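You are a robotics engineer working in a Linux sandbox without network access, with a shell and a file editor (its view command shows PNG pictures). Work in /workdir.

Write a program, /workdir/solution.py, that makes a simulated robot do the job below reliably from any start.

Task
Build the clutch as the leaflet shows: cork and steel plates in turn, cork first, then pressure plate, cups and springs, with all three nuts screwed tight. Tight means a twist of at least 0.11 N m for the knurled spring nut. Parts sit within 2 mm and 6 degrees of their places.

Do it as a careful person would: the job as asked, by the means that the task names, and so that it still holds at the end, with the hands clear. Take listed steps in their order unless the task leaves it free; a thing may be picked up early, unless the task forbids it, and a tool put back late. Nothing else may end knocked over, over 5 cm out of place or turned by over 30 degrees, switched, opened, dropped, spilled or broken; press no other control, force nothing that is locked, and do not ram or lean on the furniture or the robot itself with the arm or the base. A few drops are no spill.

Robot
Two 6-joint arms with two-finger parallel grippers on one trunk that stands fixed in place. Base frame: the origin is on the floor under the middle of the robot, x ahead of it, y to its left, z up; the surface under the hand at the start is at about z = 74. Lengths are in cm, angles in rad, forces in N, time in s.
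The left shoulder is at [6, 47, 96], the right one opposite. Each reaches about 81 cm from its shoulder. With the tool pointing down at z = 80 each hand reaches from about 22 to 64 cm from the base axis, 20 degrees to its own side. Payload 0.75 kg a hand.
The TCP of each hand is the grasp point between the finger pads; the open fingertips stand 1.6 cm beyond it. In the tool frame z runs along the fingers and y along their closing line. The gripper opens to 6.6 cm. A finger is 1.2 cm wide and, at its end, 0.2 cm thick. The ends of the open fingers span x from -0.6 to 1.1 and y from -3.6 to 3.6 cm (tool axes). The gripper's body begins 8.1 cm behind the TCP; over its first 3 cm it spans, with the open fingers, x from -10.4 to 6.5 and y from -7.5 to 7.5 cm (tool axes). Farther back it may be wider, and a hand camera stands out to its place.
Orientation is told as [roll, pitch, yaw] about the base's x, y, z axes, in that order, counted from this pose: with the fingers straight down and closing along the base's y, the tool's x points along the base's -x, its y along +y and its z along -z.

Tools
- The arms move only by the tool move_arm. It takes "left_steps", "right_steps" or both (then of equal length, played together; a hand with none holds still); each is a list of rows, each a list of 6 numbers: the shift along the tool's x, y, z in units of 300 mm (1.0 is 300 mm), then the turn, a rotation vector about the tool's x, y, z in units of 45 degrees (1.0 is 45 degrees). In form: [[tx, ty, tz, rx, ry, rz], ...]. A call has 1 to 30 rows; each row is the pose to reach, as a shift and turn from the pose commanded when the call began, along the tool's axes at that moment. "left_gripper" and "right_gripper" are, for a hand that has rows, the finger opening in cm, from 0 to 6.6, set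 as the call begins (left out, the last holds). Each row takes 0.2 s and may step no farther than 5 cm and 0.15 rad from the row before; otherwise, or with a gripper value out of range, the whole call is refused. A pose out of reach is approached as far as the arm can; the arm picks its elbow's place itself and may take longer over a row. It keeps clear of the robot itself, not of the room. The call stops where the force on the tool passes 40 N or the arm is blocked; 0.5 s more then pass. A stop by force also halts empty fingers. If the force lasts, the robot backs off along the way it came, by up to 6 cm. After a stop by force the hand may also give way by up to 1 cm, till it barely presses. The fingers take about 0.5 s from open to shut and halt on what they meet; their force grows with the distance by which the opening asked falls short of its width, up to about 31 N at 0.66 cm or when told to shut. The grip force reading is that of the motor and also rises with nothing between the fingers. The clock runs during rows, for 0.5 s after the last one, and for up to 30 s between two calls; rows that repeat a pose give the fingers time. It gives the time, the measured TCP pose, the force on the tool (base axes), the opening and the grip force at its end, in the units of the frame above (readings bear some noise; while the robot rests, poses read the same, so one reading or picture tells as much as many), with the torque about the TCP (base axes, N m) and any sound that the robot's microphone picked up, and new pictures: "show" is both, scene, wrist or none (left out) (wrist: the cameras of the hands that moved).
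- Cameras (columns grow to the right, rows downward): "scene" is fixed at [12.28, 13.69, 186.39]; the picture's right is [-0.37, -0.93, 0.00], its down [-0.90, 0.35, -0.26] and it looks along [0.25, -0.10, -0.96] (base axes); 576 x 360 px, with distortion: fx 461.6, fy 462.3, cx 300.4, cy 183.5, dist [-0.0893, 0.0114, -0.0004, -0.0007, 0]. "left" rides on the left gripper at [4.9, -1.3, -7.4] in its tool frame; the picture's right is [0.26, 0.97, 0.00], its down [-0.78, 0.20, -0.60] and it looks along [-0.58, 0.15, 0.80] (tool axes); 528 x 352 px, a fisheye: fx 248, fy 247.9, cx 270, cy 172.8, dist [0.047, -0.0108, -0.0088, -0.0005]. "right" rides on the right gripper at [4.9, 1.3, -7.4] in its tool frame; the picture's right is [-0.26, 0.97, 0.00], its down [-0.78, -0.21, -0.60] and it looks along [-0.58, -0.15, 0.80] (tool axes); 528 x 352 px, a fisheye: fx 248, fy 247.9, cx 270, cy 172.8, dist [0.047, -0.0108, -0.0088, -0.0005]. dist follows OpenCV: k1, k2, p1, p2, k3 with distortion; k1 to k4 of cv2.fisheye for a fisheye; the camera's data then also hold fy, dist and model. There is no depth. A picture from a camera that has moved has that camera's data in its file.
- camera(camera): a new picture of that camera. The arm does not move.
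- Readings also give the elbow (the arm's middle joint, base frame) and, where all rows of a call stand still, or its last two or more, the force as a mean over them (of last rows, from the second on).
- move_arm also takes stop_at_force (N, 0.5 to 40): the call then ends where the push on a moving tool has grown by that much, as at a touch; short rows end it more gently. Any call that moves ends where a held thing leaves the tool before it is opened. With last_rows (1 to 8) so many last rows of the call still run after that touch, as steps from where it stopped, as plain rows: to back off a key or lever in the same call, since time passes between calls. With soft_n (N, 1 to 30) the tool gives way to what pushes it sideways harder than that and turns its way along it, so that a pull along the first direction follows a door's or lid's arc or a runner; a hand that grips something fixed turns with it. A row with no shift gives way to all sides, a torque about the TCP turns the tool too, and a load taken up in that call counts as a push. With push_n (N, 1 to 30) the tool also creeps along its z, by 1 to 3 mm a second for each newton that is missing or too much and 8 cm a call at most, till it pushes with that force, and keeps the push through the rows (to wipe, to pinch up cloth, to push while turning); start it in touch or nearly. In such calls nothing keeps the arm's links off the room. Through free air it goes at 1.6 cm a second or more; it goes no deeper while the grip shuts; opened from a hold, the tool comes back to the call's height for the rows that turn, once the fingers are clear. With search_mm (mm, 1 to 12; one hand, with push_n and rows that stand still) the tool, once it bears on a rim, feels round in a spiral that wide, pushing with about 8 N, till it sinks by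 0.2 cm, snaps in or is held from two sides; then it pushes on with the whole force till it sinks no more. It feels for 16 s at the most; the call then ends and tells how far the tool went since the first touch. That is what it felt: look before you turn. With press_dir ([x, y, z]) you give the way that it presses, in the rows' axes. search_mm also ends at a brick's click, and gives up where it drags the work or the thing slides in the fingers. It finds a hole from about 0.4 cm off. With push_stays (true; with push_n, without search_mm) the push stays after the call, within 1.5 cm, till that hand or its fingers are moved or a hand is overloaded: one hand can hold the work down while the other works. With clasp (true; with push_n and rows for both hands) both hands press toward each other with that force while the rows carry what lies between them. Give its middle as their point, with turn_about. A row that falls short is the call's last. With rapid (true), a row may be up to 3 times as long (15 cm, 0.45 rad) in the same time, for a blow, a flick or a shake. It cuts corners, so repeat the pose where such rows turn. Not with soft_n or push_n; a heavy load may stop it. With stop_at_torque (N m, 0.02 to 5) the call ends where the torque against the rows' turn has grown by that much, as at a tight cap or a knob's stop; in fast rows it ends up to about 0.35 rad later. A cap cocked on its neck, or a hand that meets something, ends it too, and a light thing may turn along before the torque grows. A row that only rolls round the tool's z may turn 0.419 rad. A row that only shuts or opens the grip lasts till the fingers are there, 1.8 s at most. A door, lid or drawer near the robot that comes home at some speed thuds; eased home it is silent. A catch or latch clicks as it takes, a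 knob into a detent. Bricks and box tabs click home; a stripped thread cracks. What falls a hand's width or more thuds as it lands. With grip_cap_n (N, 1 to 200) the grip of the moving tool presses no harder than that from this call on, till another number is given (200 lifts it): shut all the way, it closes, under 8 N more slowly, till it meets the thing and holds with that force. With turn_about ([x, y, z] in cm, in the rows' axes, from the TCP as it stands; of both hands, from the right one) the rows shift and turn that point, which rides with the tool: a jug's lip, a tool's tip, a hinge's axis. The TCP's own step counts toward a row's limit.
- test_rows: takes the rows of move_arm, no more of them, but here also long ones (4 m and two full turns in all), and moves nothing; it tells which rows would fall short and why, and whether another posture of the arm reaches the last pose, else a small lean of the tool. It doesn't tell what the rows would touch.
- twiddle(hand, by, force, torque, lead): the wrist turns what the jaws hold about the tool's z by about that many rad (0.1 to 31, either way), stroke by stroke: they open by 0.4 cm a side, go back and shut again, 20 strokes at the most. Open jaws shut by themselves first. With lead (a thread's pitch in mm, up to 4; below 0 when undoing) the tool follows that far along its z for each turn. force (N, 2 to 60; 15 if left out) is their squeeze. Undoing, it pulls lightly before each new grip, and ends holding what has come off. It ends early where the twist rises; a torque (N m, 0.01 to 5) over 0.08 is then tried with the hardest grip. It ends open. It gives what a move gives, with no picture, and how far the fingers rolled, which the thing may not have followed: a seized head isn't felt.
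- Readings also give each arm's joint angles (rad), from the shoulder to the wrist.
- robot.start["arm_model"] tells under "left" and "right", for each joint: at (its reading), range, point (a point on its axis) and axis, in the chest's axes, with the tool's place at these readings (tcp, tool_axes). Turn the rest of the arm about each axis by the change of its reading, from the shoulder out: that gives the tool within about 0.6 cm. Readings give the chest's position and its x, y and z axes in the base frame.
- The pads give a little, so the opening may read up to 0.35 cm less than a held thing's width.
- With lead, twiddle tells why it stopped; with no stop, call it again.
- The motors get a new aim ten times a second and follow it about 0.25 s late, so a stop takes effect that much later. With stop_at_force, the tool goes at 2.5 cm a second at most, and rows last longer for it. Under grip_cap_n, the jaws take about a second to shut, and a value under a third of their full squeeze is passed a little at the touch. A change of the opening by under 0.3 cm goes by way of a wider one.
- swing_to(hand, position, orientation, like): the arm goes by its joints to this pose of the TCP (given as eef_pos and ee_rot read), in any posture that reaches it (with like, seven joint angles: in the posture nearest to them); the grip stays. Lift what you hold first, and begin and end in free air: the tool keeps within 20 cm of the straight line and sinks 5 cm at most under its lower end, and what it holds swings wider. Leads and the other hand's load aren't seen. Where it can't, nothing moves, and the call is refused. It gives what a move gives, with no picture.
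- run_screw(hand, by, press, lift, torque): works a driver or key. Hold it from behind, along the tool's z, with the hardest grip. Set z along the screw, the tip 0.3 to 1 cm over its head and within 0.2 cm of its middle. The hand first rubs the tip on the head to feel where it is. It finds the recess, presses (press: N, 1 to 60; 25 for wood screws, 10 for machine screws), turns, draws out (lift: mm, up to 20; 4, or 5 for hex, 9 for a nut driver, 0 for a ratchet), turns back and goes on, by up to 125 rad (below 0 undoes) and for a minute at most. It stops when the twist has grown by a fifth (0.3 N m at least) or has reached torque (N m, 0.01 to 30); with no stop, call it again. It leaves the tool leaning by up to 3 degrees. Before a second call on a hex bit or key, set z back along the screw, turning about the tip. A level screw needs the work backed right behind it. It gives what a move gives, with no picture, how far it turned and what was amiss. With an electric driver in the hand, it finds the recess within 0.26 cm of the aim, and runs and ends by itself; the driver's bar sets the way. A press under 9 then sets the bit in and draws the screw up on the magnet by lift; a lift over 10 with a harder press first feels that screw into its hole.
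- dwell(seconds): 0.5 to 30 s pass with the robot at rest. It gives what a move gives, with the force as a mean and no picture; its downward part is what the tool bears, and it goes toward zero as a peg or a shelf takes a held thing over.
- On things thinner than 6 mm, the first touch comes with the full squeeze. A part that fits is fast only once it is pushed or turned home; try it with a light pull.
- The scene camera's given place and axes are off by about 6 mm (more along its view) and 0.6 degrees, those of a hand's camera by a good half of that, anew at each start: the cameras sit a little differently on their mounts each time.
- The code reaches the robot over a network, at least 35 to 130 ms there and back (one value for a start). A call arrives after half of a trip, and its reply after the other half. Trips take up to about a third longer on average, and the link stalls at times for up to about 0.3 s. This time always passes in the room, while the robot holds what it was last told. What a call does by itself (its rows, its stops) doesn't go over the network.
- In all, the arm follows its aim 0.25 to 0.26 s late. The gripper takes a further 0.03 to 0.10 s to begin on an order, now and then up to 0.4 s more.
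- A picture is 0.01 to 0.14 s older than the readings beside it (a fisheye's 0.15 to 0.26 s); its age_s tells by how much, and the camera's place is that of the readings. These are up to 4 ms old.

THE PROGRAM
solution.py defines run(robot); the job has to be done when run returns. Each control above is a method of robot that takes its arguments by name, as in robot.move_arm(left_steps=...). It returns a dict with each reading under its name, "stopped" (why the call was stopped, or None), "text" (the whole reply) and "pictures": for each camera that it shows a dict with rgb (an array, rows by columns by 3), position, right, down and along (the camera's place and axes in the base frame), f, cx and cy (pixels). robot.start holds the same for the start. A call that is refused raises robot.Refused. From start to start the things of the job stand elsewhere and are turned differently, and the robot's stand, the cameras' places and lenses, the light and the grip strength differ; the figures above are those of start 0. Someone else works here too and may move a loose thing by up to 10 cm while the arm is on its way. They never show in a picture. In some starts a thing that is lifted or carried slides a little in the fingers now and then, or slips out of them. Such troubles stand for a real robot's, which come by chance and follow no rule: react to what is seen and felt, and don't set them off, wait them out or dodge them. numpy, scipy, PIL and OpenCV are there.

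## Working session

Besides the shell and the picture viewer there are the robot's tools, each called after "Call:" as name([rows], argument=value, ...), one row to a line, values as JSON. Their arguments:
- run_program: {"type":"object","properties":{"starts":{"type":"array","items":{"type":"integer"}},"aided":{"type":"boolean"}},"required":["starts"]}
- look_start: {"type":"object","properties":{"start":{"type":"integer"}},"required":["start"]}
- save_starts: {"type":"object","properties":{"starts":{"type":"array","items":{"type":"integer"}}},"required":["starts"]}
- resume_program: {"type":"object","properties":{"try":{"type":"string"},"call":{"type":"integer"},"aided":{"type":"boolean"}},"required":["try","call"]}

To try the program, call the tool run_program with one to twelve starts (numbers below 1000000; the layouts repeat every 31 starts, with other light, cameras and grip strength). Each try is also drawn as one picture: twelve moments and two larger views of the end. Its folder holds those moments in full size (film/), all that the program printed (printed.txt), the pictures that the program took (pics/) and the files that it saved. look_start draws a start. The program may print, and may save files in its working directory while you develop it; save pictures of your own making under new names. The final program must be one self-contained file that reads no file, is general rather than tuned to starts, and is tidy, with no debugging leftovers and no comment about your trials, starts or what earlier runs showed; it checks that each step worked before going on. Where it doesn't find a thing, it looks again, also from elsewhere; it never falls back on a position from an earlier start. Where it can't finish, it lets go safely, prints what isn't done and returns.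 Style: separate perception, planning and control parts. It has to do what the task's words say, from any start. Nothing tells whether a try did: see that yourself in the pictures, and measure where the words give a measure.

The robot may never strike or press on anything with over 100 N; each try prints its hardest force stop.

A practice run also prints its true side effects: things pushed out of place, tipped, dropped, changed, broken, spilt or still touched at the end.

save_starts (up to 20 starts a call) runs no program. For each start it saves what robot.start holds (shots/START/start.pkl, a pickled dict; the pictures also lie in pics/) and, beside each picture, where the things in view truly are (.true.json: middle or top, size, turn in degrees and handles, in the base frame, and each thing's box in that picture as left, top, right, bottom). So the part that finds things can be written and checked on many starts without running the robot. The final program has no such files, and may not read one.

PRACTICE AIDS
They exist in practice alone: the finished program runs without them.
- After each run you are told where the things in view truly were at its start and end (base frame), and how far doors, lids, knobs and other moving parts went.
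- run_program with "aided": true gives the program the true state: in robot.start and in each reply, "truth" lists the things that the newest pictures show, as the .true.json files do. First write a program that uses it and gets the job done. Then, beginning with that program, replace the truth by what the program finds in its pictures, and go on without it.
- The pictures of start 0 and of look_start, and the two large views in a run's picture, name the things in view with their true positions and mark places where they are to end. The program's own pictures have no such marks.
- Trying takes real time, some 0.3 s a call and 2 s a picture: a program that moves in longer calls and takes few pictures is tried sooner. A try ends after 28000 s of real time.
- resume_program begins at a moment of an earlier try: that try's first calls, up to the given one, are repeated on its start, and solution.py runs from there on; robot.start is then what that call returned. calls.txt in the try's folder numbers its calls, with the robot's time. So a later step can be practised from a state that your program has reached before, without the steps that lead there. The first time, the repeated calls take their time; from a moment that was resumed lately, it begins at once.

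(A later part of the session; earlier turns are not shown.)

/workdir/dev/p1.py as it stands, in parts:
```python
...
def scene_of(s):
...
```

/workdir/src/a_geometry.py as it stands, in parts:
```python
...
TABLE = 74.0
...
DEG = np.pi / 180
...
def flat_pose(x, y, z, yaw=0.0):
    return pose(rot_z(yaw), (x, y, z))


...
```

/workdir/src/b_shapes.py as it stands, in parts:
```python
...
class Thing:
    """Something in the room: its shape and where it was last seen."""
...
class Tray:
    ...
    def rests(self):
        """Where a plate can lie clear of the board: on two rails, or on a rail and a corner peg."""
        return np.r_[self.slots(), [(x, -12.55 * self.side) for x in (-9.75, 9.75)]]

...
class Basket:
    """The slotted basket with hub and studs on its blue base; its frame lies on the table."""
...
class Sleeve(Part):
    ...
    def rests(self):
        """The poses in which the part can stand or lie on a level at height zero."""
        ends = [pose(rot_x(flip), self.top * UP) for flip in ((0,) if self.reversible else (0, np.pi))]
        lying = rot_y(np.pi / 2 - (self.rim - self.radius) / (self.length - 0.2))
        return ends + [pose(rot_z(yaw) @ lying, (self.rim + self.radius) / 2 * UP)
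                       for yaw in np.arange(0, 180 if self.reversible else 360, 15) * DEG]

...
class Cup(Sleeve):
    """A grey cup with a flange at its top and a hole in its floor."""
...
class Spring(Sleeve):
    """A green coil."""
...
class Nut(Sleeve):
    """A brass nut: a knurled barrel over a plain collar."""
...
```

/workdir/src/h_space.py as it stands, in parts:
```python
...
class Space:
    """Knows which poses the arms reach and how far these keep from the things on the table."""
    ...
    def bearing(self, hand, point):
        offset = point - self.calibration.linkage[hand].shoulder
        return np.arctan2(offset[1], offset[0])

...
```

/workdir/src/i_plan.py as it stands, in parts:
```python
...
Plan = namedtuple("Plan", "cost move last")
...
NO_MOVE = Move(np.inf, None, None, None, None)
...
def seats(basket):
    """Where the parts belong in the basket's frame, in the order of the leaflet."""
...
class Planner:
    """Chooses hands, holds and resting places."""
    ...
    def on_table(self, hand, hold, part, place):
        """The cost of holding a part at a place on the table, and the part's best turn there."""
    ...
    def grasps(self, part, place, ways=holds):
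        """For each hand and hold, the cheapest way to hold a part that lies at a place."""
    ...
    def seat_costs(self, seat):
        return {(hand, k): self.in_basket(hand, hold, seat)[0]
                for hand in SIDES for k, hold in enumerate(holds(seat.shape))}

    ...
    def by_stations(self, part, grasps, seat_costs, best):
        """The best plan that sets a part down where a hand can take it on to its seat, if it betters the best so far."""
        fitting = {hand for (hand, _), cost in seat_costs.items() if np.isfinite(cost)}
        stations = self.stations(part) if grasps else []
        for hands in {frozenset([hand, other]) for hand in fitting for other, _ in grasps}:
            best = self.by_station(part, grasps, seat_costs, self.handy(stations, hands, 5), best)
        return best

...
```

```bash
cd /workdir/dev; cat > p4.py <<'EOF'
from p1 import *
sc=scene_of(0);pl=Planner(sc,Space(sc));S=seats(Basket())
sc.parts=[]
sc.basket.shape.mounted+=[Thing(s.shape,s.pose) for s in S[:14]]
for sh,seat in ((Nut(),S[14]),(Cup(),S[8]),(Spring(),S[11])):
  for xy in ((31.6,10),(37.9,15.5),(27.5,-8)):
    hand='left' if xy[1]>0 else 'right'
    foot=np.array([*xy,TABLE]);P=flat_pose(*foot,pl.space.bearing(hand,foot)+np.pi)@sh.rests()[2]
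    part=Thing(sh,P);sc.parts=[part];t=time.process_time()
    g=pl.grasps(part,P);sc_=pl.seat_costs(seat)
    b=pl.by_stations(part,g,sc_,Plan(np.inf,NO_MOVE,False))
    print(sh.name,xy,'by st %.2f'%b.cost,b.move.hold and round(b.move.hold.lean/DEG),'cpu %.1f'%(time.process_time()-t),[(h[0],round(m.hold.lean/DEG),round(m.cost,1)) for (h,k),m in g.items()])
    if b.move.place is not None: print('   place',[(h[0],round(m.hold.lean/DEG),round(pl.on_table(h,m.hold,part,b.move.place)[0],1)) for (h,k),m in g.items()], 'seat',[(h[0],round(m.hold.lean/DEG),round(sc_[h,k],1)) for (h,k),m in g.items()])
EOF
python3 p4.py; sed -n '/^class Sleeve/,/^class Tray/p' ../src/b_shapes.py | head -170
```

```text
nut (31.6, 10) by st 6.65 58 cpu 1.5 [('l', -90, np.float64(0.5)), ('l', -75, np.float64(0.8)), ('l', -66, np.float64(3.4)), ('l', -62, np.float64(3.7)), ('l', -58, np.float64(4.2)), ('l', 58, np.float64(4.0)), ('l', 62, np.float64(3.5)), ('l', 66, np.float64(3.3)), ('l', 75, np.float64(2.9)), ('l', 90, np.float64(6.7)), ('r', -90, np.float64(2.6)), ('r', -75, np.float64(7.9)), ('r', 75, np.float64(8.7)), ('r', 90, np.float64(2.5))]
   place [('l', -90, inf), ('l', -75, inf), ('l', -66, inf), ('l', -62, inf), ('l', -58, inf), ('l', 58, np.float64(0.3)), ('l', 62, np.float64(1.3)), ('l', 66, inf), ('l', 75, inf), ('l', 90, inf), ('r', -90, inf), ('r', -75, inf), ('r', 75, inf), ('r', 90, inf)] seat [('l', -90, np.float64(inf)), ('l', -75, np.float64(inf)), ('l', -66, np.float64(inf)), ('l', -62, np.float64(inf)), ('l', -58, np.float64(9.7)), ('l', 58, np.float64(9.8)), ('l', 62, np.float64(10.2)), ('l', 66, np.float64(inf)), ('l', 75, np.float64(inf)), ('l', 90, np.float64(inf)), ('r', -90, np.float64(inf)), ('r', -75, np.float64(inf)), ('r', 75, np.float64(inf)), ('r', 90, np.float64(inf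))]
nut (37.9, 15.5) by st 6.66 58 cpu 1.2 [('l', -90, np.float64(0.5)), ('l', -75, np.float64(0.8)), ('l', -66, np.float64(3.4)), ('l', -62, np.float64(3.7)), ('l', -58, np.float64(4.2)), ('l', 58, np.float64(4.0)), ('l', 62, np.float64(3.5)), ('l', 66, np.float64(3.3)), ('l', 75, np.float64(2.9)), ('l', 90, np.float64(6.7))]
   place [('l', -90, inf), ('l', -75, inf), ('l', -66, inf), ('l', -62, inf), ('l', -58, inf), ('l', 58, np.float64(0.3)), ('l', 62, np.float64(1.3)), ('l', 66, inf), ('l', 75, inf), ('l', 90, inf)] seat [('l', -90, np.float64(inf)), ('l', -75, np.float64(inf)), ('l', -66, np.float64(inf)), ('l', -62, np.float64(inf)), ('l', -58, np.float64(9.7)), ('l', 58, np.float64(9.8)), ('l', 62, np.float64(10.2)), ('l', 66, np.float64(inf)), ('l', 75, np.float64(inf)), ('l', 90, np.float64(inf))]
nut (27.5, -8) by st 6.88 58 cpu 1.5 [('l', -90, np.float64(1.1)), ('l', -75, np.float64(3.2)), ('l', 75, np.float64(3.4)), ('l', 90, np.float64(1.4)), ('r', -90, np.float64(0.5)), ('r', -75, np.float64(0.8)), ('r', -66, np.float64(3.4)), ('r', -62, np.float64(3.7)), ('r', -58, np.float64(4.2)), ('r', 58, np.float64(4.3)), ('r', 62, np.float64(3.5)), ('r', 66, np.float64(3.3)), ('r', 75, np.float64(2.9)), ('r', 90, np.float64(7.9))]
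   place [('l', -90, inf), ('l', -75, inf), ('l', 75, inf), ('l', 90, inf), ('r', -90, inf), ('r', -75, inf), ('r', -66, inf), ('r', -62, inf), ('r', -58, inf), ('r', 58, np.float64(0.3)), ('r', 62, np.float64(1.3)), ('r', 66, inf), ('r', 75, inf), ('r', 90, inf)] seat [('l', -90, np.float64(inf)), ('l', -75, np.float64(inf)), ('l', 75, np.float64(inf)), ('l', 90, np.float64(inf)), ('r', -90, np.float64(inf)), ('r', -75, np.float64(inf)), ('r', -66, np.float64(10.0)), ('r', -62, np.float64(9.8)), ('r', -58, np.float64(9.7)), ('r', 58, np.float64(9.6)), ('r', 62, np.float64(9.8)), ('r', 66, np.float64(10.0)), ('r', 75, np.float64(inf)), ('r', 90, np.float64(inf))]
spring cup (31.6, 10) by st 4.47 -54 cpu 3.4 [('l', -90, np.float64(0.5)), ('l', -75, np.float64(0.4)), ('l', -66, np.float64(0.4)), ('l', -62, np.float64(0.5)), ('l', -58, np.float64(1.9)), ('l', -54, np.float64(2.1)), ('l', -48, np.float64(6.7)), ('l', 48, np.float64(6.5)), ('l', 54, np.float64(2.1)), ('l', 58, np.float64(2.0)), ('l', 62, np.float64(1.8)), ('l', 66, np.float64(1.9)), ('l', 75, np.float64(1.9)), ('l', 90, np.float64(5.6)), ('r', -90, np.float64(1.7)), ('r', -75, np.float64(5.4)), ('r', -66, np.float64(8.0)), ('r', 75, np.float64(5.0)), ('r', 90, np.float64(1.6))]
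   place [('l', -90, inf), ('l', -75, inf), ('l', -66, inf), ('l', -62, inf), ('l', -58, inf), ('l', -54, np.float64(0.1)), ('l', -48, np.float64(0.1)), ('l', 48, np.float64(0.2)), ('l', 54, np.float64(0.2)), ('l', 58, np.float64(0.3)), ('l', 62, inf), ('l', 66, inf), ('l', 75, inf), ('l', 90, inf), ('r', -90, inf), ('r', -75, inf), ('r', -66, inf), ('r', 75, inf), ('r', 90, inf)] seat [('l', -90, np.float64(inf)), ('l', -75, np.float64(inf)), ('l', -66, np.float64(12.7)), ('l', -62, np.float64(11.3)), ('l', -58, np.float64(11.2)), ('l', -54, np.float64(10.6)), ('l', -48, np.float64(1.8)), ('l', 48, np.float64(1.8)), ('l', 54, np.float64(10.4)), ('l', 58, np.float64(10.6)), ('l', 62, np.float64(10.8)), ('l', 66, np.float64(11.4)), ('l', 75, np.float64(inf)), ('l', 90, np.float64(inf)), ('r', -90, np.float64(inf)), ('r', -75, np.float64(inf)), ('r', -66, np.float64(14.7)), ('r', 75, np.float64(inf)), ('r', 90, np.float64(inf))]
spring cup (37.9, 15.5) by st 4.47 -54 cpu 2.8 [('l', -90, np.float64(0.5)), ('l', -75, np.float64(0.4)), ('l', -66, np.float64(0.4)), ('l', -62, np.float64(0.5)), ('l', -58, np.float64(1.9)), ('l', -54, np.float64(2.1)), ('l', -48, np.float64(6.7)), ('l', 48, np.float64(6.5)), ('l', 54, np.float64(2.1)), ('l', 58, np.float64(2.0)), ('l', 62, np.float64(1.8)), ('l', 66, np.float64(1.8)), ('l', 75, np.float64(1.9)), ('l', 90, np.float64(5.6))]
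   place [('l', -90, inf), ('l', -75, inf), ('l', -66, inf), ('l', -62, inf), ('l', -58, inf), ('l', -54, np.float64(0.1)), ('l', -48, np.float64(0.1)), ('l', 48, np.float64(0.2)), ('l', 54, np.float64(0.2)), ('l', 58, np.float64(0.3)), ('l', 62, inf), ('l', 66, inf), ('l', 75, inf), ('l', 90, inf)] seat [('l', -90, np.float64(inf)), ('l', -75, np.float64(inf)), ('l', -66, np.float64(12.7)), ('l', -62, np.float64(11.3)), ('l', -58, np.float64(11.2)), ('l', -54, np.float64(10.6)), ('l', -48, np.float64(1.8)), ('l', 48, np.float64(1.8)), ('l', 54, np.float64(10.4)), ('l', 58, np.float64(10.6)), ('l', 62, np.float64(10.8)), ('l', 66, np.float64(11.4)), ('l', 75, np.float64(inf)), ('l', 90, np.float64(inf))]
spring cup (27.5, -8) by st 4.46 62 cpu 3.0 [('l', -90, np.float64(0.8)), ('l', -75, np.float64(1.7)), ('l', 75, np.float64(1.5)), ('l', 90, np.float64(0.7)), ('r', -90, np.float64(0.5)), ('r', -75, np.float64(0.4)), ('r', -66, np.float64(0.4)), ('r', -62, np.float64(0.5)), ('r', -58, np.float64(1.9)), ('r', -54, np.float64(2.1)), ('r', -48, np.float64(6.8)), ('r', 48, np.float64(9.0)), ('r', 54, np.float64(2.1)), ('r', 58, np.float64(2.0)), ('r', 62, np.float64(1.8)), ('r', 66, np.float64(1.8)), ('r', 75, np.float64(1.9)), ('r', 90, np.float64(7.2))]
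   place [('l', -90, inf), ('l', -75, inf), ('l', 75, inf), ('l', 90, inf), ('r', -90, inf), ('r', -75, inf), ('r', -66, inf), ('r', -62, inf), ('r', -58, inf), ('r', -54, np.float64(0.3)), ('r', -48, np.float64(0.1)), ('r', 48, np.float64(0.2)), ('r', 54, np.float64(0.2)), ('r', 58, np.float64(0.3)), ('r', 62, np.float64(0.3)), ('r', 66, np.float64(1.0)), ('r', 75, inf), ('r', 90, inf)] seat [('l', -90, np.float64(inf)), ('l', -75, np.float64(inf)), ('l', 75, np.float64(inf)), ('l', 90, np.float64(inf)), ('r', -90, np.float64(inf)), ('r', -75, np.float64(inf)), ('r', -66, np.float64(14.7)), ('r', -62, np.float64(11.6)), ('r', -58, np.float64(11.4)), ('r', -54, np.float64(11.3)), ('r', -48, np.float64(3.2)), ('r', 48, np.float64(2.3)), ('r', 54, np.float64(10.9)), ('r', 58, np.float64(11.6)), ('r', 62, np.float64(11.8)), ('r', 66, np.float64(12.2)), ('r', 75, np.float64(inf)), ('r', 90, np.float64(inf))]
spring (31.6, 10) by st 4.01 62 cpu 3.2 [('l', -90, np.float64(0.9)), ('l', -75, np.float64(1.2)), ('l', -66, np.float64(1.6)), ('l', -62, np.float64(1.9)), ('l', -58, np.float64(2.4)), ('l', -54, np.float64(7.6)), ('l', 54, np.float64(1.7)), ('l', 58, np.float64(1.5)), ('l', 62, np.float64(1.4)), ('l', 66, np.float64(1.3)), ('l', 75, np.float64(1.1)), ('l', 90, np.float64(0.9)), ('r', -90, np.float64(2.8)), ('r', -75, np.float64(3.7)), ('r', -66, np.float64(4.2)), ('r', -62, np.float64(4.4)), ('r', -58, np.float64(4.6)), ('r', -54, np.float64(4.8)), ('r', -48, np.float64(5.1)), ('r', -42, np.float64(7.8)), ('r', 54, np.float64(4.5)), ('r', 58, np.float64(4.3)), ('r', 62, np.float64(4.2)), ('r', 66, np.float64(4.0)), ('r', 75, np.float64(3.6)), ('r', 90, np.float64(2.8))]
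   place [('l', -90, inf), ('l', -75, inf), ('l', -66, inf), ('l', -62, inf), ('l', -58, np.float64(0.1)), ('l', -54, np.float64(0.1)), ('l', 54, np.float64(0.2)), ('l', 58, np.float64(0.2)), ('l', 62, np.float64(0.3)), ('l', 66, inf), ('l', 75, inf), ('l', 90, inf), ('r', -90, inf), ('r', -75, inf), ('r', -66, inf), ('r', -62, inf), ('r', -58, inf), ('r', -54, inf), ('r', -48, inf), ('r', -42, inf), ('r', 54, inf), ('r', 58, inf), ('r', 62, inf), ('r', 66, inf), ('r', 75, inf), ('r', 90, inf)] seat [('l', -90, np.float64(inf)), ('l', -75, np.float64(inf)), ('l', -66, np.float64(9.4)), ('l', -62, np.float64(9.3)), ('l', -58, np.float64(9.2)), ('l', -54, np.float64(9.1)), ('l', 54, np.float64(9.1)), ('l', 58, np.float64(9.2)), ('l', 62, np.float64(9.4)), ('l', 66, np.float64(9.5)), ('l', 75, np.float64(inf)), ('l', 90, np.float64(inf)), ('r', -90, np.float64(inf)), ('r', -75, np.float64(inf)), ('r', -66, np.float64(9.8)), ('r', -62, np.float64(9.5)), ('r', -58, np.float64(9.4)), ('r', -54, np.float64(9.3)), ('r', -48, np.float64(1.2)), ('r', -42, np.float64(1.4)), ('r', 54, np.float64(9.2)), ('r', 58, np.float64(9.3)), ('r', 62, np.float64(9.5)), ('r', 66, np.float64(9.8)), ('r', 75, np.float64(inf)), ('r', 90, np.float64(inf))]
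spring (37.9, 15.5) by st 4.75 -58 cpu 1.0 [('l', -90, np.float64(0.9)), ('l', -75, np.float64(1.2)), ('l', -66, np.float64(1.6)), ('l', -62, np.float64(4.4)), ('l', -58, np.float64(2.4)), ('l', -54, np.float64(4.9)), ('l', 54, np.float64(4.6)), ('l', 58, np.float64(4.3)), ('l', 62, np.float64(4.2)), ('l', 66, np.float64(1.7)), ('l', 75, np.float64(1.5)), ('l', 90, np.float64(0.9))]
   place [('l', -90, inf), ('l', -75, inf), ('l', -66, inf), ('l', -62, inf), ('l', -58, np.float64(0.1)), ('l', -54, np.float64(0.1)), ('l', 54, np.float64(0.2)), ('l', 58, np.float64(0.2)), ('l', 62, np.float64(0.3)), ('l', 66, inf), ('l', 75, inf), ('l', 90, inf)] seat [('l', -90, np.float64(inf)), ('l', -75, np.float64(inf)), ('l', -66, np.float64(9.4)), ('l', -62, np.float64(9.3)), ('l', -58, np.float64(9.2)), ('l', -54, np.float64(9.1)), ('l', 54, np.float64(9.1)), ('l', 58, np.float64(9.2)), ('l', 62, np.float64(9.4)), ('l', 66, np.float64(9.5)), ('l', 75, np.float64(inf)), ('l', 90, np.float64(inf))]
spring (27.5, -8) by st 4.41 66 cpu 1.9 [('l', -90, np.float64(1.4)), ('l', -75, np.float64(1.4)), ('l', -66, np.float64(2.0)), ('l', -62, np.float64(2.4)), ('l', -58, np.float64(2.5)), ('l', -54, np.float64(2.6)), ('l', -48, np.float64(3.3)), ('l', -42, np.float64(5.2)), ('l', 48, np.float64(4.9)), ('l', 54, np.float64(3.0)), ('l', 58, np.float64(2.9)), ('l', 62, np.float64(2.8)), ('l', 66, np.float64(2.7)), ('l', 75, np.float64(1.6)), ('l', 90, np.float64(1.6)), ('r', -90, np.float64(0.9)), ('r', -75, np.float64(1.2)), ('r', -66, np.float64(1.6)), ('r', -62, np.float64(4.4)), ('r', -58, np.float64(2.4)), ('r', -54, np.float64(4.9)), ('r', 54, np.float64(3.1)), ('r', 58, np.float64(2.9)), ('r', 62, np.float64(2.7)), ('r', 66, np.float64(1.7)), ('r', 75, np.float64(1.5)), ('r', 90, np.float64(1.2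))]
   place [('l', -90, inf), ('l', -75, inf), ('l', -66, inf), ('l', -62, inf), ('l', -58, np.float64(0.5)), ('l', -54, np.float64(0.2)), ('l', -48, np.float64(0.2)), ('l', -42, np.float64(0.1)), ('l', 48, np.float64(0.2)), ('l', 54, np.float64(0.3)), ('l', 58, np.float64(0.3)), ('l', 62, np.float64(0.3)), ('l', 66, np.float64(1.9)), ('l', 75, inf), ('l', 90, inf), ('r', -90, inf), ('r', -75, inf), ('r', -66, inf), ('r', -62, inf), ('r', -58, np.float64(0.4)), ('r', -54, np.float64(0.3)), ('r', 54, np.float64(0.2)), ('r', 58, np.float64(0.3)), ('r', 62, np.float64(0.3)), ('r', 66, np.float64(0.4)), ('r', 75, inf), ('r', 90, inf)] seat [('l', -90, np.float64(inf)), ('l', -75, np.float64(inf)), ('l', -66, np.float64(9.4)), ('l', -62, np.float64(9.3)), ('l', -58, np.float64(9.2)), ('l', -54, np.float64(9.1)), ('l', -48, np.float64(1.0)), ('l', -42, np.float64(0.9)), ('l', 48, np.float64(1.0)), ('l', 54, np.float64(9.1)), ('l', 58, np.float64(9.2)), ('l', 62, np.float64(9.4)), ('l', 66, np.float64(9.5)), ('l', 75, np.float64(inf)), ('l', 90, np.float64(inf)), ('r', -90, np.float64(inf)), ('r', -75, np.float64(inf)), ('r', -66, np.float64(9.8)), ('r', -62, np.float64(9.5)), ('r', -58, np.float64(9.4)), ('r', -54, np.float64(9.3)), ('r', 54, np.float64(9.2)), ('r', 58, np.float64(9.3)), ('r', 62, np.float64(9.5)), ('r', 66, np.float64(9.8)), ('r', 75, np.float64(inf)), ('r', 90, np.float64(inf))]
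class Sleeve(Part):
    """What cups, springs and nuts share: a round body with a bore; its frame lies at its middle.

    profile() gives the barrels (radius, low, high) that make the body and the circles (radius, height)
    that show on its outside; `tint` is the range of its redness and yellowness.
    """

    size, symmetry, close_look = 1.5, 0, 14
    most_hang, touch_radius = 0.7, 0.9

    @property
    def top(self):
        return self.length / 2

    @property
    def bottom(self):
        return -self.length / 2

    def rests(self):
        """The poses in which the part can stand or lie on a level at height zero."""
        ends = [pose(rot_x(flip), self.top * UP) for flip in ((0,) if self.reversible else (0, np.pi))]
        lying = rot_y(np.pi / 2 - (self.rim - self.radius) / (self.length - 0.2))
        return ends + [pose(rot_z(yaw) @ lying, (self.rim + self.radius) / 2 * UP)
                       for yaw in np.arange(0, 180 if self.reversible else 360, 15) * DEG]

    def edges(self, eye):
        barrels, circles = self.profile()
        bearing = np.arctan2(eye[1], eye[0])
        points, tangents = joined([arc(radius, height, 28, bearing, bearing + 2 * np.pi) for radius, height in circles] + [
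            flanks(eye, radius, low + 0.1, high - 0.1, int(6 * (high - low))) for radius, low, high in barrels
            if high - low > 0.4])
        probes = points[:, None] + np.arange(0.35, 1.8, 0.15)[:, None] ** 2 * unit(eye - points)[:, None]
        seen = np.min([cylinder_distance(probes, *barrel) for barrel in barrels], axis=(0, 2)) > -0.015
        upper = eye[2] > 0
        end, bore = (self.top, self.bore) if upper else (self.bottom, self.lower_bore)
        mouth = arc(bore, end, 24)
        hole = arc(self.lower_bore if upper else self.bore, -end + self.floor, 16)
        return joined([(points, tangents, seen), (*mouth, np.full(24, abs(eye[2]) > 0.25 * np.linalg.norm(eye))),
                       (*hole, np.hypot(*sight_at(hole[0], eye, end)[:, :2].T) < bore - 0.1)])

    def distance(self, points):
        return cylinder_distance(points, self.rim, self.bottom, self.top)


class Cup(Sleeve):
    """A grey cup with a flange at its top and a hole in its floor."""

    name, reversible = "spring cup", False
    radius, rim, length, bore, lower_bore, bevel, flange, floor = 0.8, 1.045, 2.0, 0.735, 0.335, 0.08, 0.15, 0.12
    grip, drop = 0.1, 0.8
    tint = (-0.15, -0.12), (0.06, 0.1)

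    def profile(self):
        return ([(self.radius, self.bottom + self.bevel, self.top), (self.rim, self.top - self.flange, self.top)],
                [(self.rim, self.top - 0.01), (self.radius - self.bevel, self.bottom)])


class Spring(Sleeve):
    """A green coil."""

    name, reversible = "spring", True
    radius, rim, length, bore, lower_bore, bevel, floor = 0.62, 0.62, 3.0, 0.475, 0.475, 0.12, 0.0
    grip, drop = 0.45, 1.3
    tint = (-2.0, 0.05), (-0.25, 0.7)

    def profile(self):
        high = self.top - self.bevel
        return [(self.radius, -high, high)], [(self.radius, high), (self.radius, -high)]


class Nut(Sleeve):
    """A brass nut: a knurled barrel over a plain collar."""

    name, reversible = "nut", False
    radius, rim, length, bore, lower_bore, bevel, floor = 0.73, 0.73, 1.6, 0.34, 0.34, 0.085, 0.0
    collar, shoulder = 0.665, -0.255
    grip, drop, most_hang = 0.45, 0.0, np.inf
    tint = (0.1, 0.52), (0.55, 2.0)

    def profile(self):
        face = self.radius - self.bevel
        return ([(self.radius, self.shoulder, self.top - self.bevel), (self.collar, self.bottom, self.top)],
                [(face, self.top), (self.radius, self.shoulder), (self.collar, self.bottom)])
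```

```bash
cd /workdir; cut -c1-170 runs/032_start345/notes.txt | head -75; grep -E 'MOVE|SETBACK|DROP|IMPASSE|MAKE ROOM|FILLED|ASIDE' runs/032_start345/notes.txt | cut -c1-180 | head -30
```

```text
[0] mount left [ 0.12 -0.49  0.44] 0.85
[0] mount right [-0.25 -0.49  0.72] 0.85
[6] basket [47.48 23.91 74.7 ] yaw 107.5 lean 0.5 0.5046646933607145
[7] leaflet [31.65 -6.04 -0.16] yaw -3.4 lean 0.1 0.3510858500769759
[9] leaflet [ 14.13 -14.57  -0.07] yaw -1.4 lean 0.2 0.22706887840556186
[11] leaflet [26.44 -6.41 -0.11] yaw -3.7 lean 0.2 0.375503551790241
[13] leaflet [ 35.28 -14.41  -0.63] yaw -0.1 lean 0.5 0.16354204728811902
[31] suspect pressure plate 0.46 [51.51 -8.08 74.39] yaw 4.7 lean 7.4
[32] identify pressure plate [ 55.74 -10.4   74.78] yaw 13.1 lean 1.2 0.17 121 ('TRUE', [49.7, -10.5, 76.8], 157.0, 7)
[32]    colour 0.44 merit 0.14
[32] suspect pressure plate 0.42 [ 50.18 -10.83  76.49] yaw -54.0 lean 5.4
[33] identify pressure plate [ 50.18 -10.75  76.38] yaw 6.6 lean 7.2 0.86 162 ('TRUE', [49.7, -10.5, 76.8], 157.0, 7)
[33]    colour 1.00 merit 0.74
[33] suspect steel plate 0.57 [ 38.81 -16.57  76.43] yaw 3.7 lean 0.3
[33] suspect steel plate 0.56 [38.72 -2.73 76.41] yaw -15.5 lean 0.6
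[33] suspect steel plate 0.34 [38.88 -0.02 74.34] yaw -5.7 lean 9.7
[34] identify steel plate [39.72 -3.19 73.94] yaw 0.1 lean 6.2 0.27 282 ('TRUE', [38.3, -2.6, 76.4], -103.0, 0)
[34]    colour 1.00 merit 0.24
[34] suspect steel plate 0.33 [54.78 -2.57 76.12] yaw 21.6 lean 10.5
[35] identify steel plate [54.66 -3.77 76.16] yaw 19.8 lean 16.0 0.17 282 ('TRUE', [52.0, -16.2, 76.7], -109.0, 7)
[35]    colour 0.78 merit 0.16
[35] suspect steel plate 0.32 [56.41  0.46 74.21] yaw 25.1 lean 9.4
[36] identify steel plate [54.92 -4.63 74.29] yaw 2.9 lean 2.7 0.17 262 ('TRUE', [52.0, -16.2, 76.7], -109.0, 7)
[36]    colour 0.79 merit 0.16
[36] suspect steel plate 0.20 [ 52.46 -16.48  76.5 ] yaw 0.4 lean 0.0
[37] identify steel plate [ 52.47 -16.49  76.79] yaw -19.9 lean 6.5 0.46 282 ('TRUE', [52.0, -16.2, 76.7], -109.0, 7)
[37]    colour 0.72 merit 0.42
[37] suspect cork plate 0.20 [ 38.81 -10.36  76.6 ] yaw 0.4 lean 0.0
[38] identify cork plate [ 38.93 -16.77  76.  ] yaw 15.2 lean 1.7 0.31 273 ('TRUE', [40.5, 51.0, 76.5], -74.0, 0)
[38]    colour 0.00 merit 0.28
[38] suspect cork plate 0.20 [38.72  3.44 76.6 ] yaw 0.4 lean 0.0
[39] identify cork plate [38.93 -2.74 76.17] yaw -22.3 lean 1.8 0.28 223 ('TRUE', [40.5, 51.0, 76.5], -74.0, 0)
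[39]    colour 0.00 merit 0.25
[39] suspect cork plate 0.20 [52.32  3.53 76.6 ] yaw 0.4 lean 0.0
[40] identify cork plate [55.25  3.92 76.62] yaw 8.4 lean 1.6 0.15 288 ('TRUE', [54.0, 52.7, 76.5], -62.0, 0)
[40]    colour 0.14 merit 0.13
[40] suspect spring cup 0.31 [62.59 18.23 75.4 ] yaw 0.0 lean 0.0
[42] identify spring cup [62.38 18.39 75.05] yaw -0.0 lean 0.2 0.67 72 ('TRUE', [61.7, 18.6, 75.0], 60.0, 0)
[42]    there spring cup 0.67 0.57 0.92
[42]    stands out 0.12
[42] suspect spring cup 0.27 [32.34 27.98 75.4 ] yaw 0.0 lean 0.0
[43] identify spring cup [32.36 27.9  75.06] yaw -0.0 lean 0.1 0.64 70 ('TRUE', [31.6, 28.0, 75.0], 72.0, 0)
[43]    there spring cup 0.64 0.50 0.95
[43]    stands out 0.24
[43] suspect spring cup 0.19 [ 67.84 -44.27  75.4 ] yaw 0.0 lean 0.0
[45] identify spring cup [ 68.43 -45.97  74.92] yaw 137.6 lean 82.2 0.27 80 ('TRUE', [61.7, 18.6, 75.0], 60.0, 0)
[45]    there spring cup 0.27 0.12 0.06
[45]    stands out 0.06
[45] suspect spring cup 0.17 [ 68.59 -49.02  75.4 ] yaw 0.0 lean 0.0
[46] identify spring cup [ 67.25 -47.92  74.91] yaw 34.1 lean 82.2 0.23 64 ('TRUE', [61.7, 18.6, 75.0], 60.0, 0)
[46]    there spring cup 0.23 0.07 0.03
[46]    stands out 0.04
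[46] suspect spring cup 0.17 [ 69.09 -59.27  75.4 ] yaw 0.0 lean 0.0
[47] identify spring cup [ 69.24 -59.65  74.94] yaw 55.4 lean 82.2 0.31 64 ('TRUE', [61.7, 18.6, 75.0], 60.0, 0)
[47]    there spring cup 0.31 0.06 0.24
[47]    stands out 0.05
[47] suspect spring cup 0.17 [ 67.09 -42.27  75.4 ] yaw 0.0 lean 0.0
[48] identify spring cup [ 68.77 -42.84  74.91] yaw 11.5 lean 82.1 0.21 90 ('TRUE', [61.7, 18.6, 75.0], 60.0, 0)
[48]    there spring cup 0.21 0.08 0.50
[48]    stands out 0.04
[48] suspect spring cup 0.17 [ 65.84 -39.77  75.4 ] yaw 0.0 lean 0.0
[49] identify spring cup [ 64.28 -38.63  74.91] yaw -90.5 lean 82.6 0.22 62 ('TRUE', [61.7, 18.6, 75.0], 60.0, 0)
[49]    there spring cup 0.22 0.02 0.60
[49]    stands out 0.03
[49] suspect spring cup 0.17 [ 43.59 -14.52  75.4 ] yaw 0.0 lean 0.0
[50] identify spring cup [ 44.66 -14.24  76.39] yaw 0.0 lean 0.0 0.17 62 ('TRUE', [61.7, 18.6, 75.0], 60.0, 0)
[50]    there spring cup 0.17 0.10 0.88
[50]    stands out 0.07
[50] suspect nut 0.30 [50.84  6.48 75.4 ] yaw 0.0 lean 0.0
[52] identify nut [50.55  6.8  76.31] yaw 0.0 lean 0.1 0.52 90 ('TRUE', [31.3, 22.8, 74.8], 160.0, 0)
[52]    there nut 0.52 0.44 0.93
[52] suspect nut 0.17 [32.34 15.98 75.4 ] yaw 0.0 lean 0.0
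[53] identify nut [32.46 15.96 74.85] yaw -0.0 lean 0.1 0.52 90 ('TRUE', [31.3, 22.8, 74.8], 160.0, 0)
[53]    there nut 0.52 0.39 0.95
[53] suspect nut 0.07 [31.59 22.73 75.4 ] yaw 0.0 lean 0.0
[57] MOVE pressure plate 2.20 left 42 True [ 50.18 -10.75  76.38] yaw 6.6 lean 7.2
[74] FILLED pressure plate
[74] MOVE spring cup 0.00 left 0 True [32.36 27.9  75.06] yaw -0.0 lean 0.1
[81] DROPPING spring cup 0 [32.14 27.75 79.58]
[83] DROPPED [([31.4, 27.8, 75.0], 0)]
[83] SETBACK a part slipped out of the fingers
[89] MOVE spring cup 0.01 left 0 True [32.13 27.67 74.98] yaw 0.0 lean 0.1
[107] FILLED spring cup
[107] MOVE spring cup 0.55 left 22 True [62.38 18.39 75.05] yaw -0.0 lean 0.2
[117] DROPPING spring cup 1 [57.64 20.06 85.86]
[119] DROPPED [([45.0, 23.5, 79.6], 0), ([57.0, 20.3, 75.0], 0)]
[119] SETBACK a part slipped out of the fingers
[125] MOVE spring cup 0.18 left 0 True [57.64 20.12 74.99] yaw -0.0 lean 0.1
[142] FILLED spring cup
[239] IMPASSE no spring cup was found
[240] MOVE spring 0.00 left 0 True [51.36 40.77 75.58] yaw -0.0 lean 0.7
[251] DROPPING spring 2 [45.07 23.06 87.67]
[253] DROPPED [([42.4, 23.0, 81.4], 74), ([58.0, 16.0, 75.5], 0)]
[253] SETBACK a part slipped out of the fingers
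[258] MOVE spring 2.13 left 30 True [43.14 22.74 81.01] yaw 15.3 lean 89.9
[265] SETBACK the fingers missed the spring
[270] MOVE spring 2.20 left -48 True [43.44 22.24 81.04] yaw 33.1 lean 89.9
[299] SETBACK no spring is in its place
[304] MOVE spring 0.37 left 12 True [58.74 15.73 75.38] yaw 0.0 lean 0.1
[324] FILLED spring
[324] MOVE spring 0.38 left 12 True [64.87 28.74 75.48] yaw 0.0 lean 0.2
[332] DROPPING spring 2 [51.75 25.84 87.81]
[334] DROPPED [([50.8, 26.1, 81.9], 0), ([44.9, 23.5, 80.2], 0)]
[334] SETBACK a part slipped out of the fingers
[340] MOVE spring 0.00 left 0 True [51.53 25.8  81.79] yaw 0.0 lean 0.2
```

View /workdir/runs/032_start345/film.png

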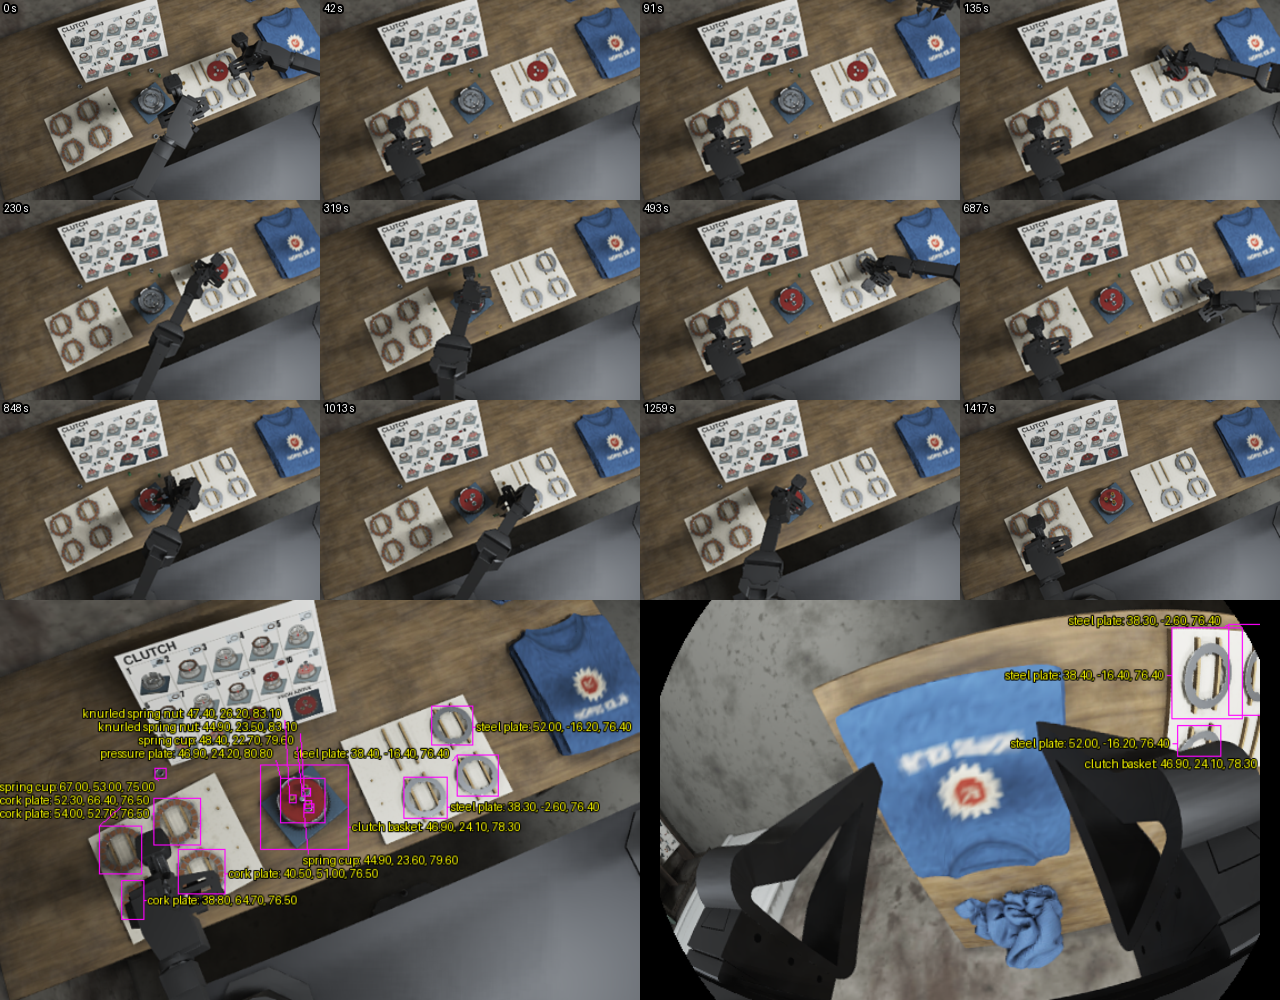

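Call:
save_starts(starts=[345])

```text
shots/345: start.pkl, pics/000_scene.true.json, pics/000_right.true.json, pics/000_left.true.json
```

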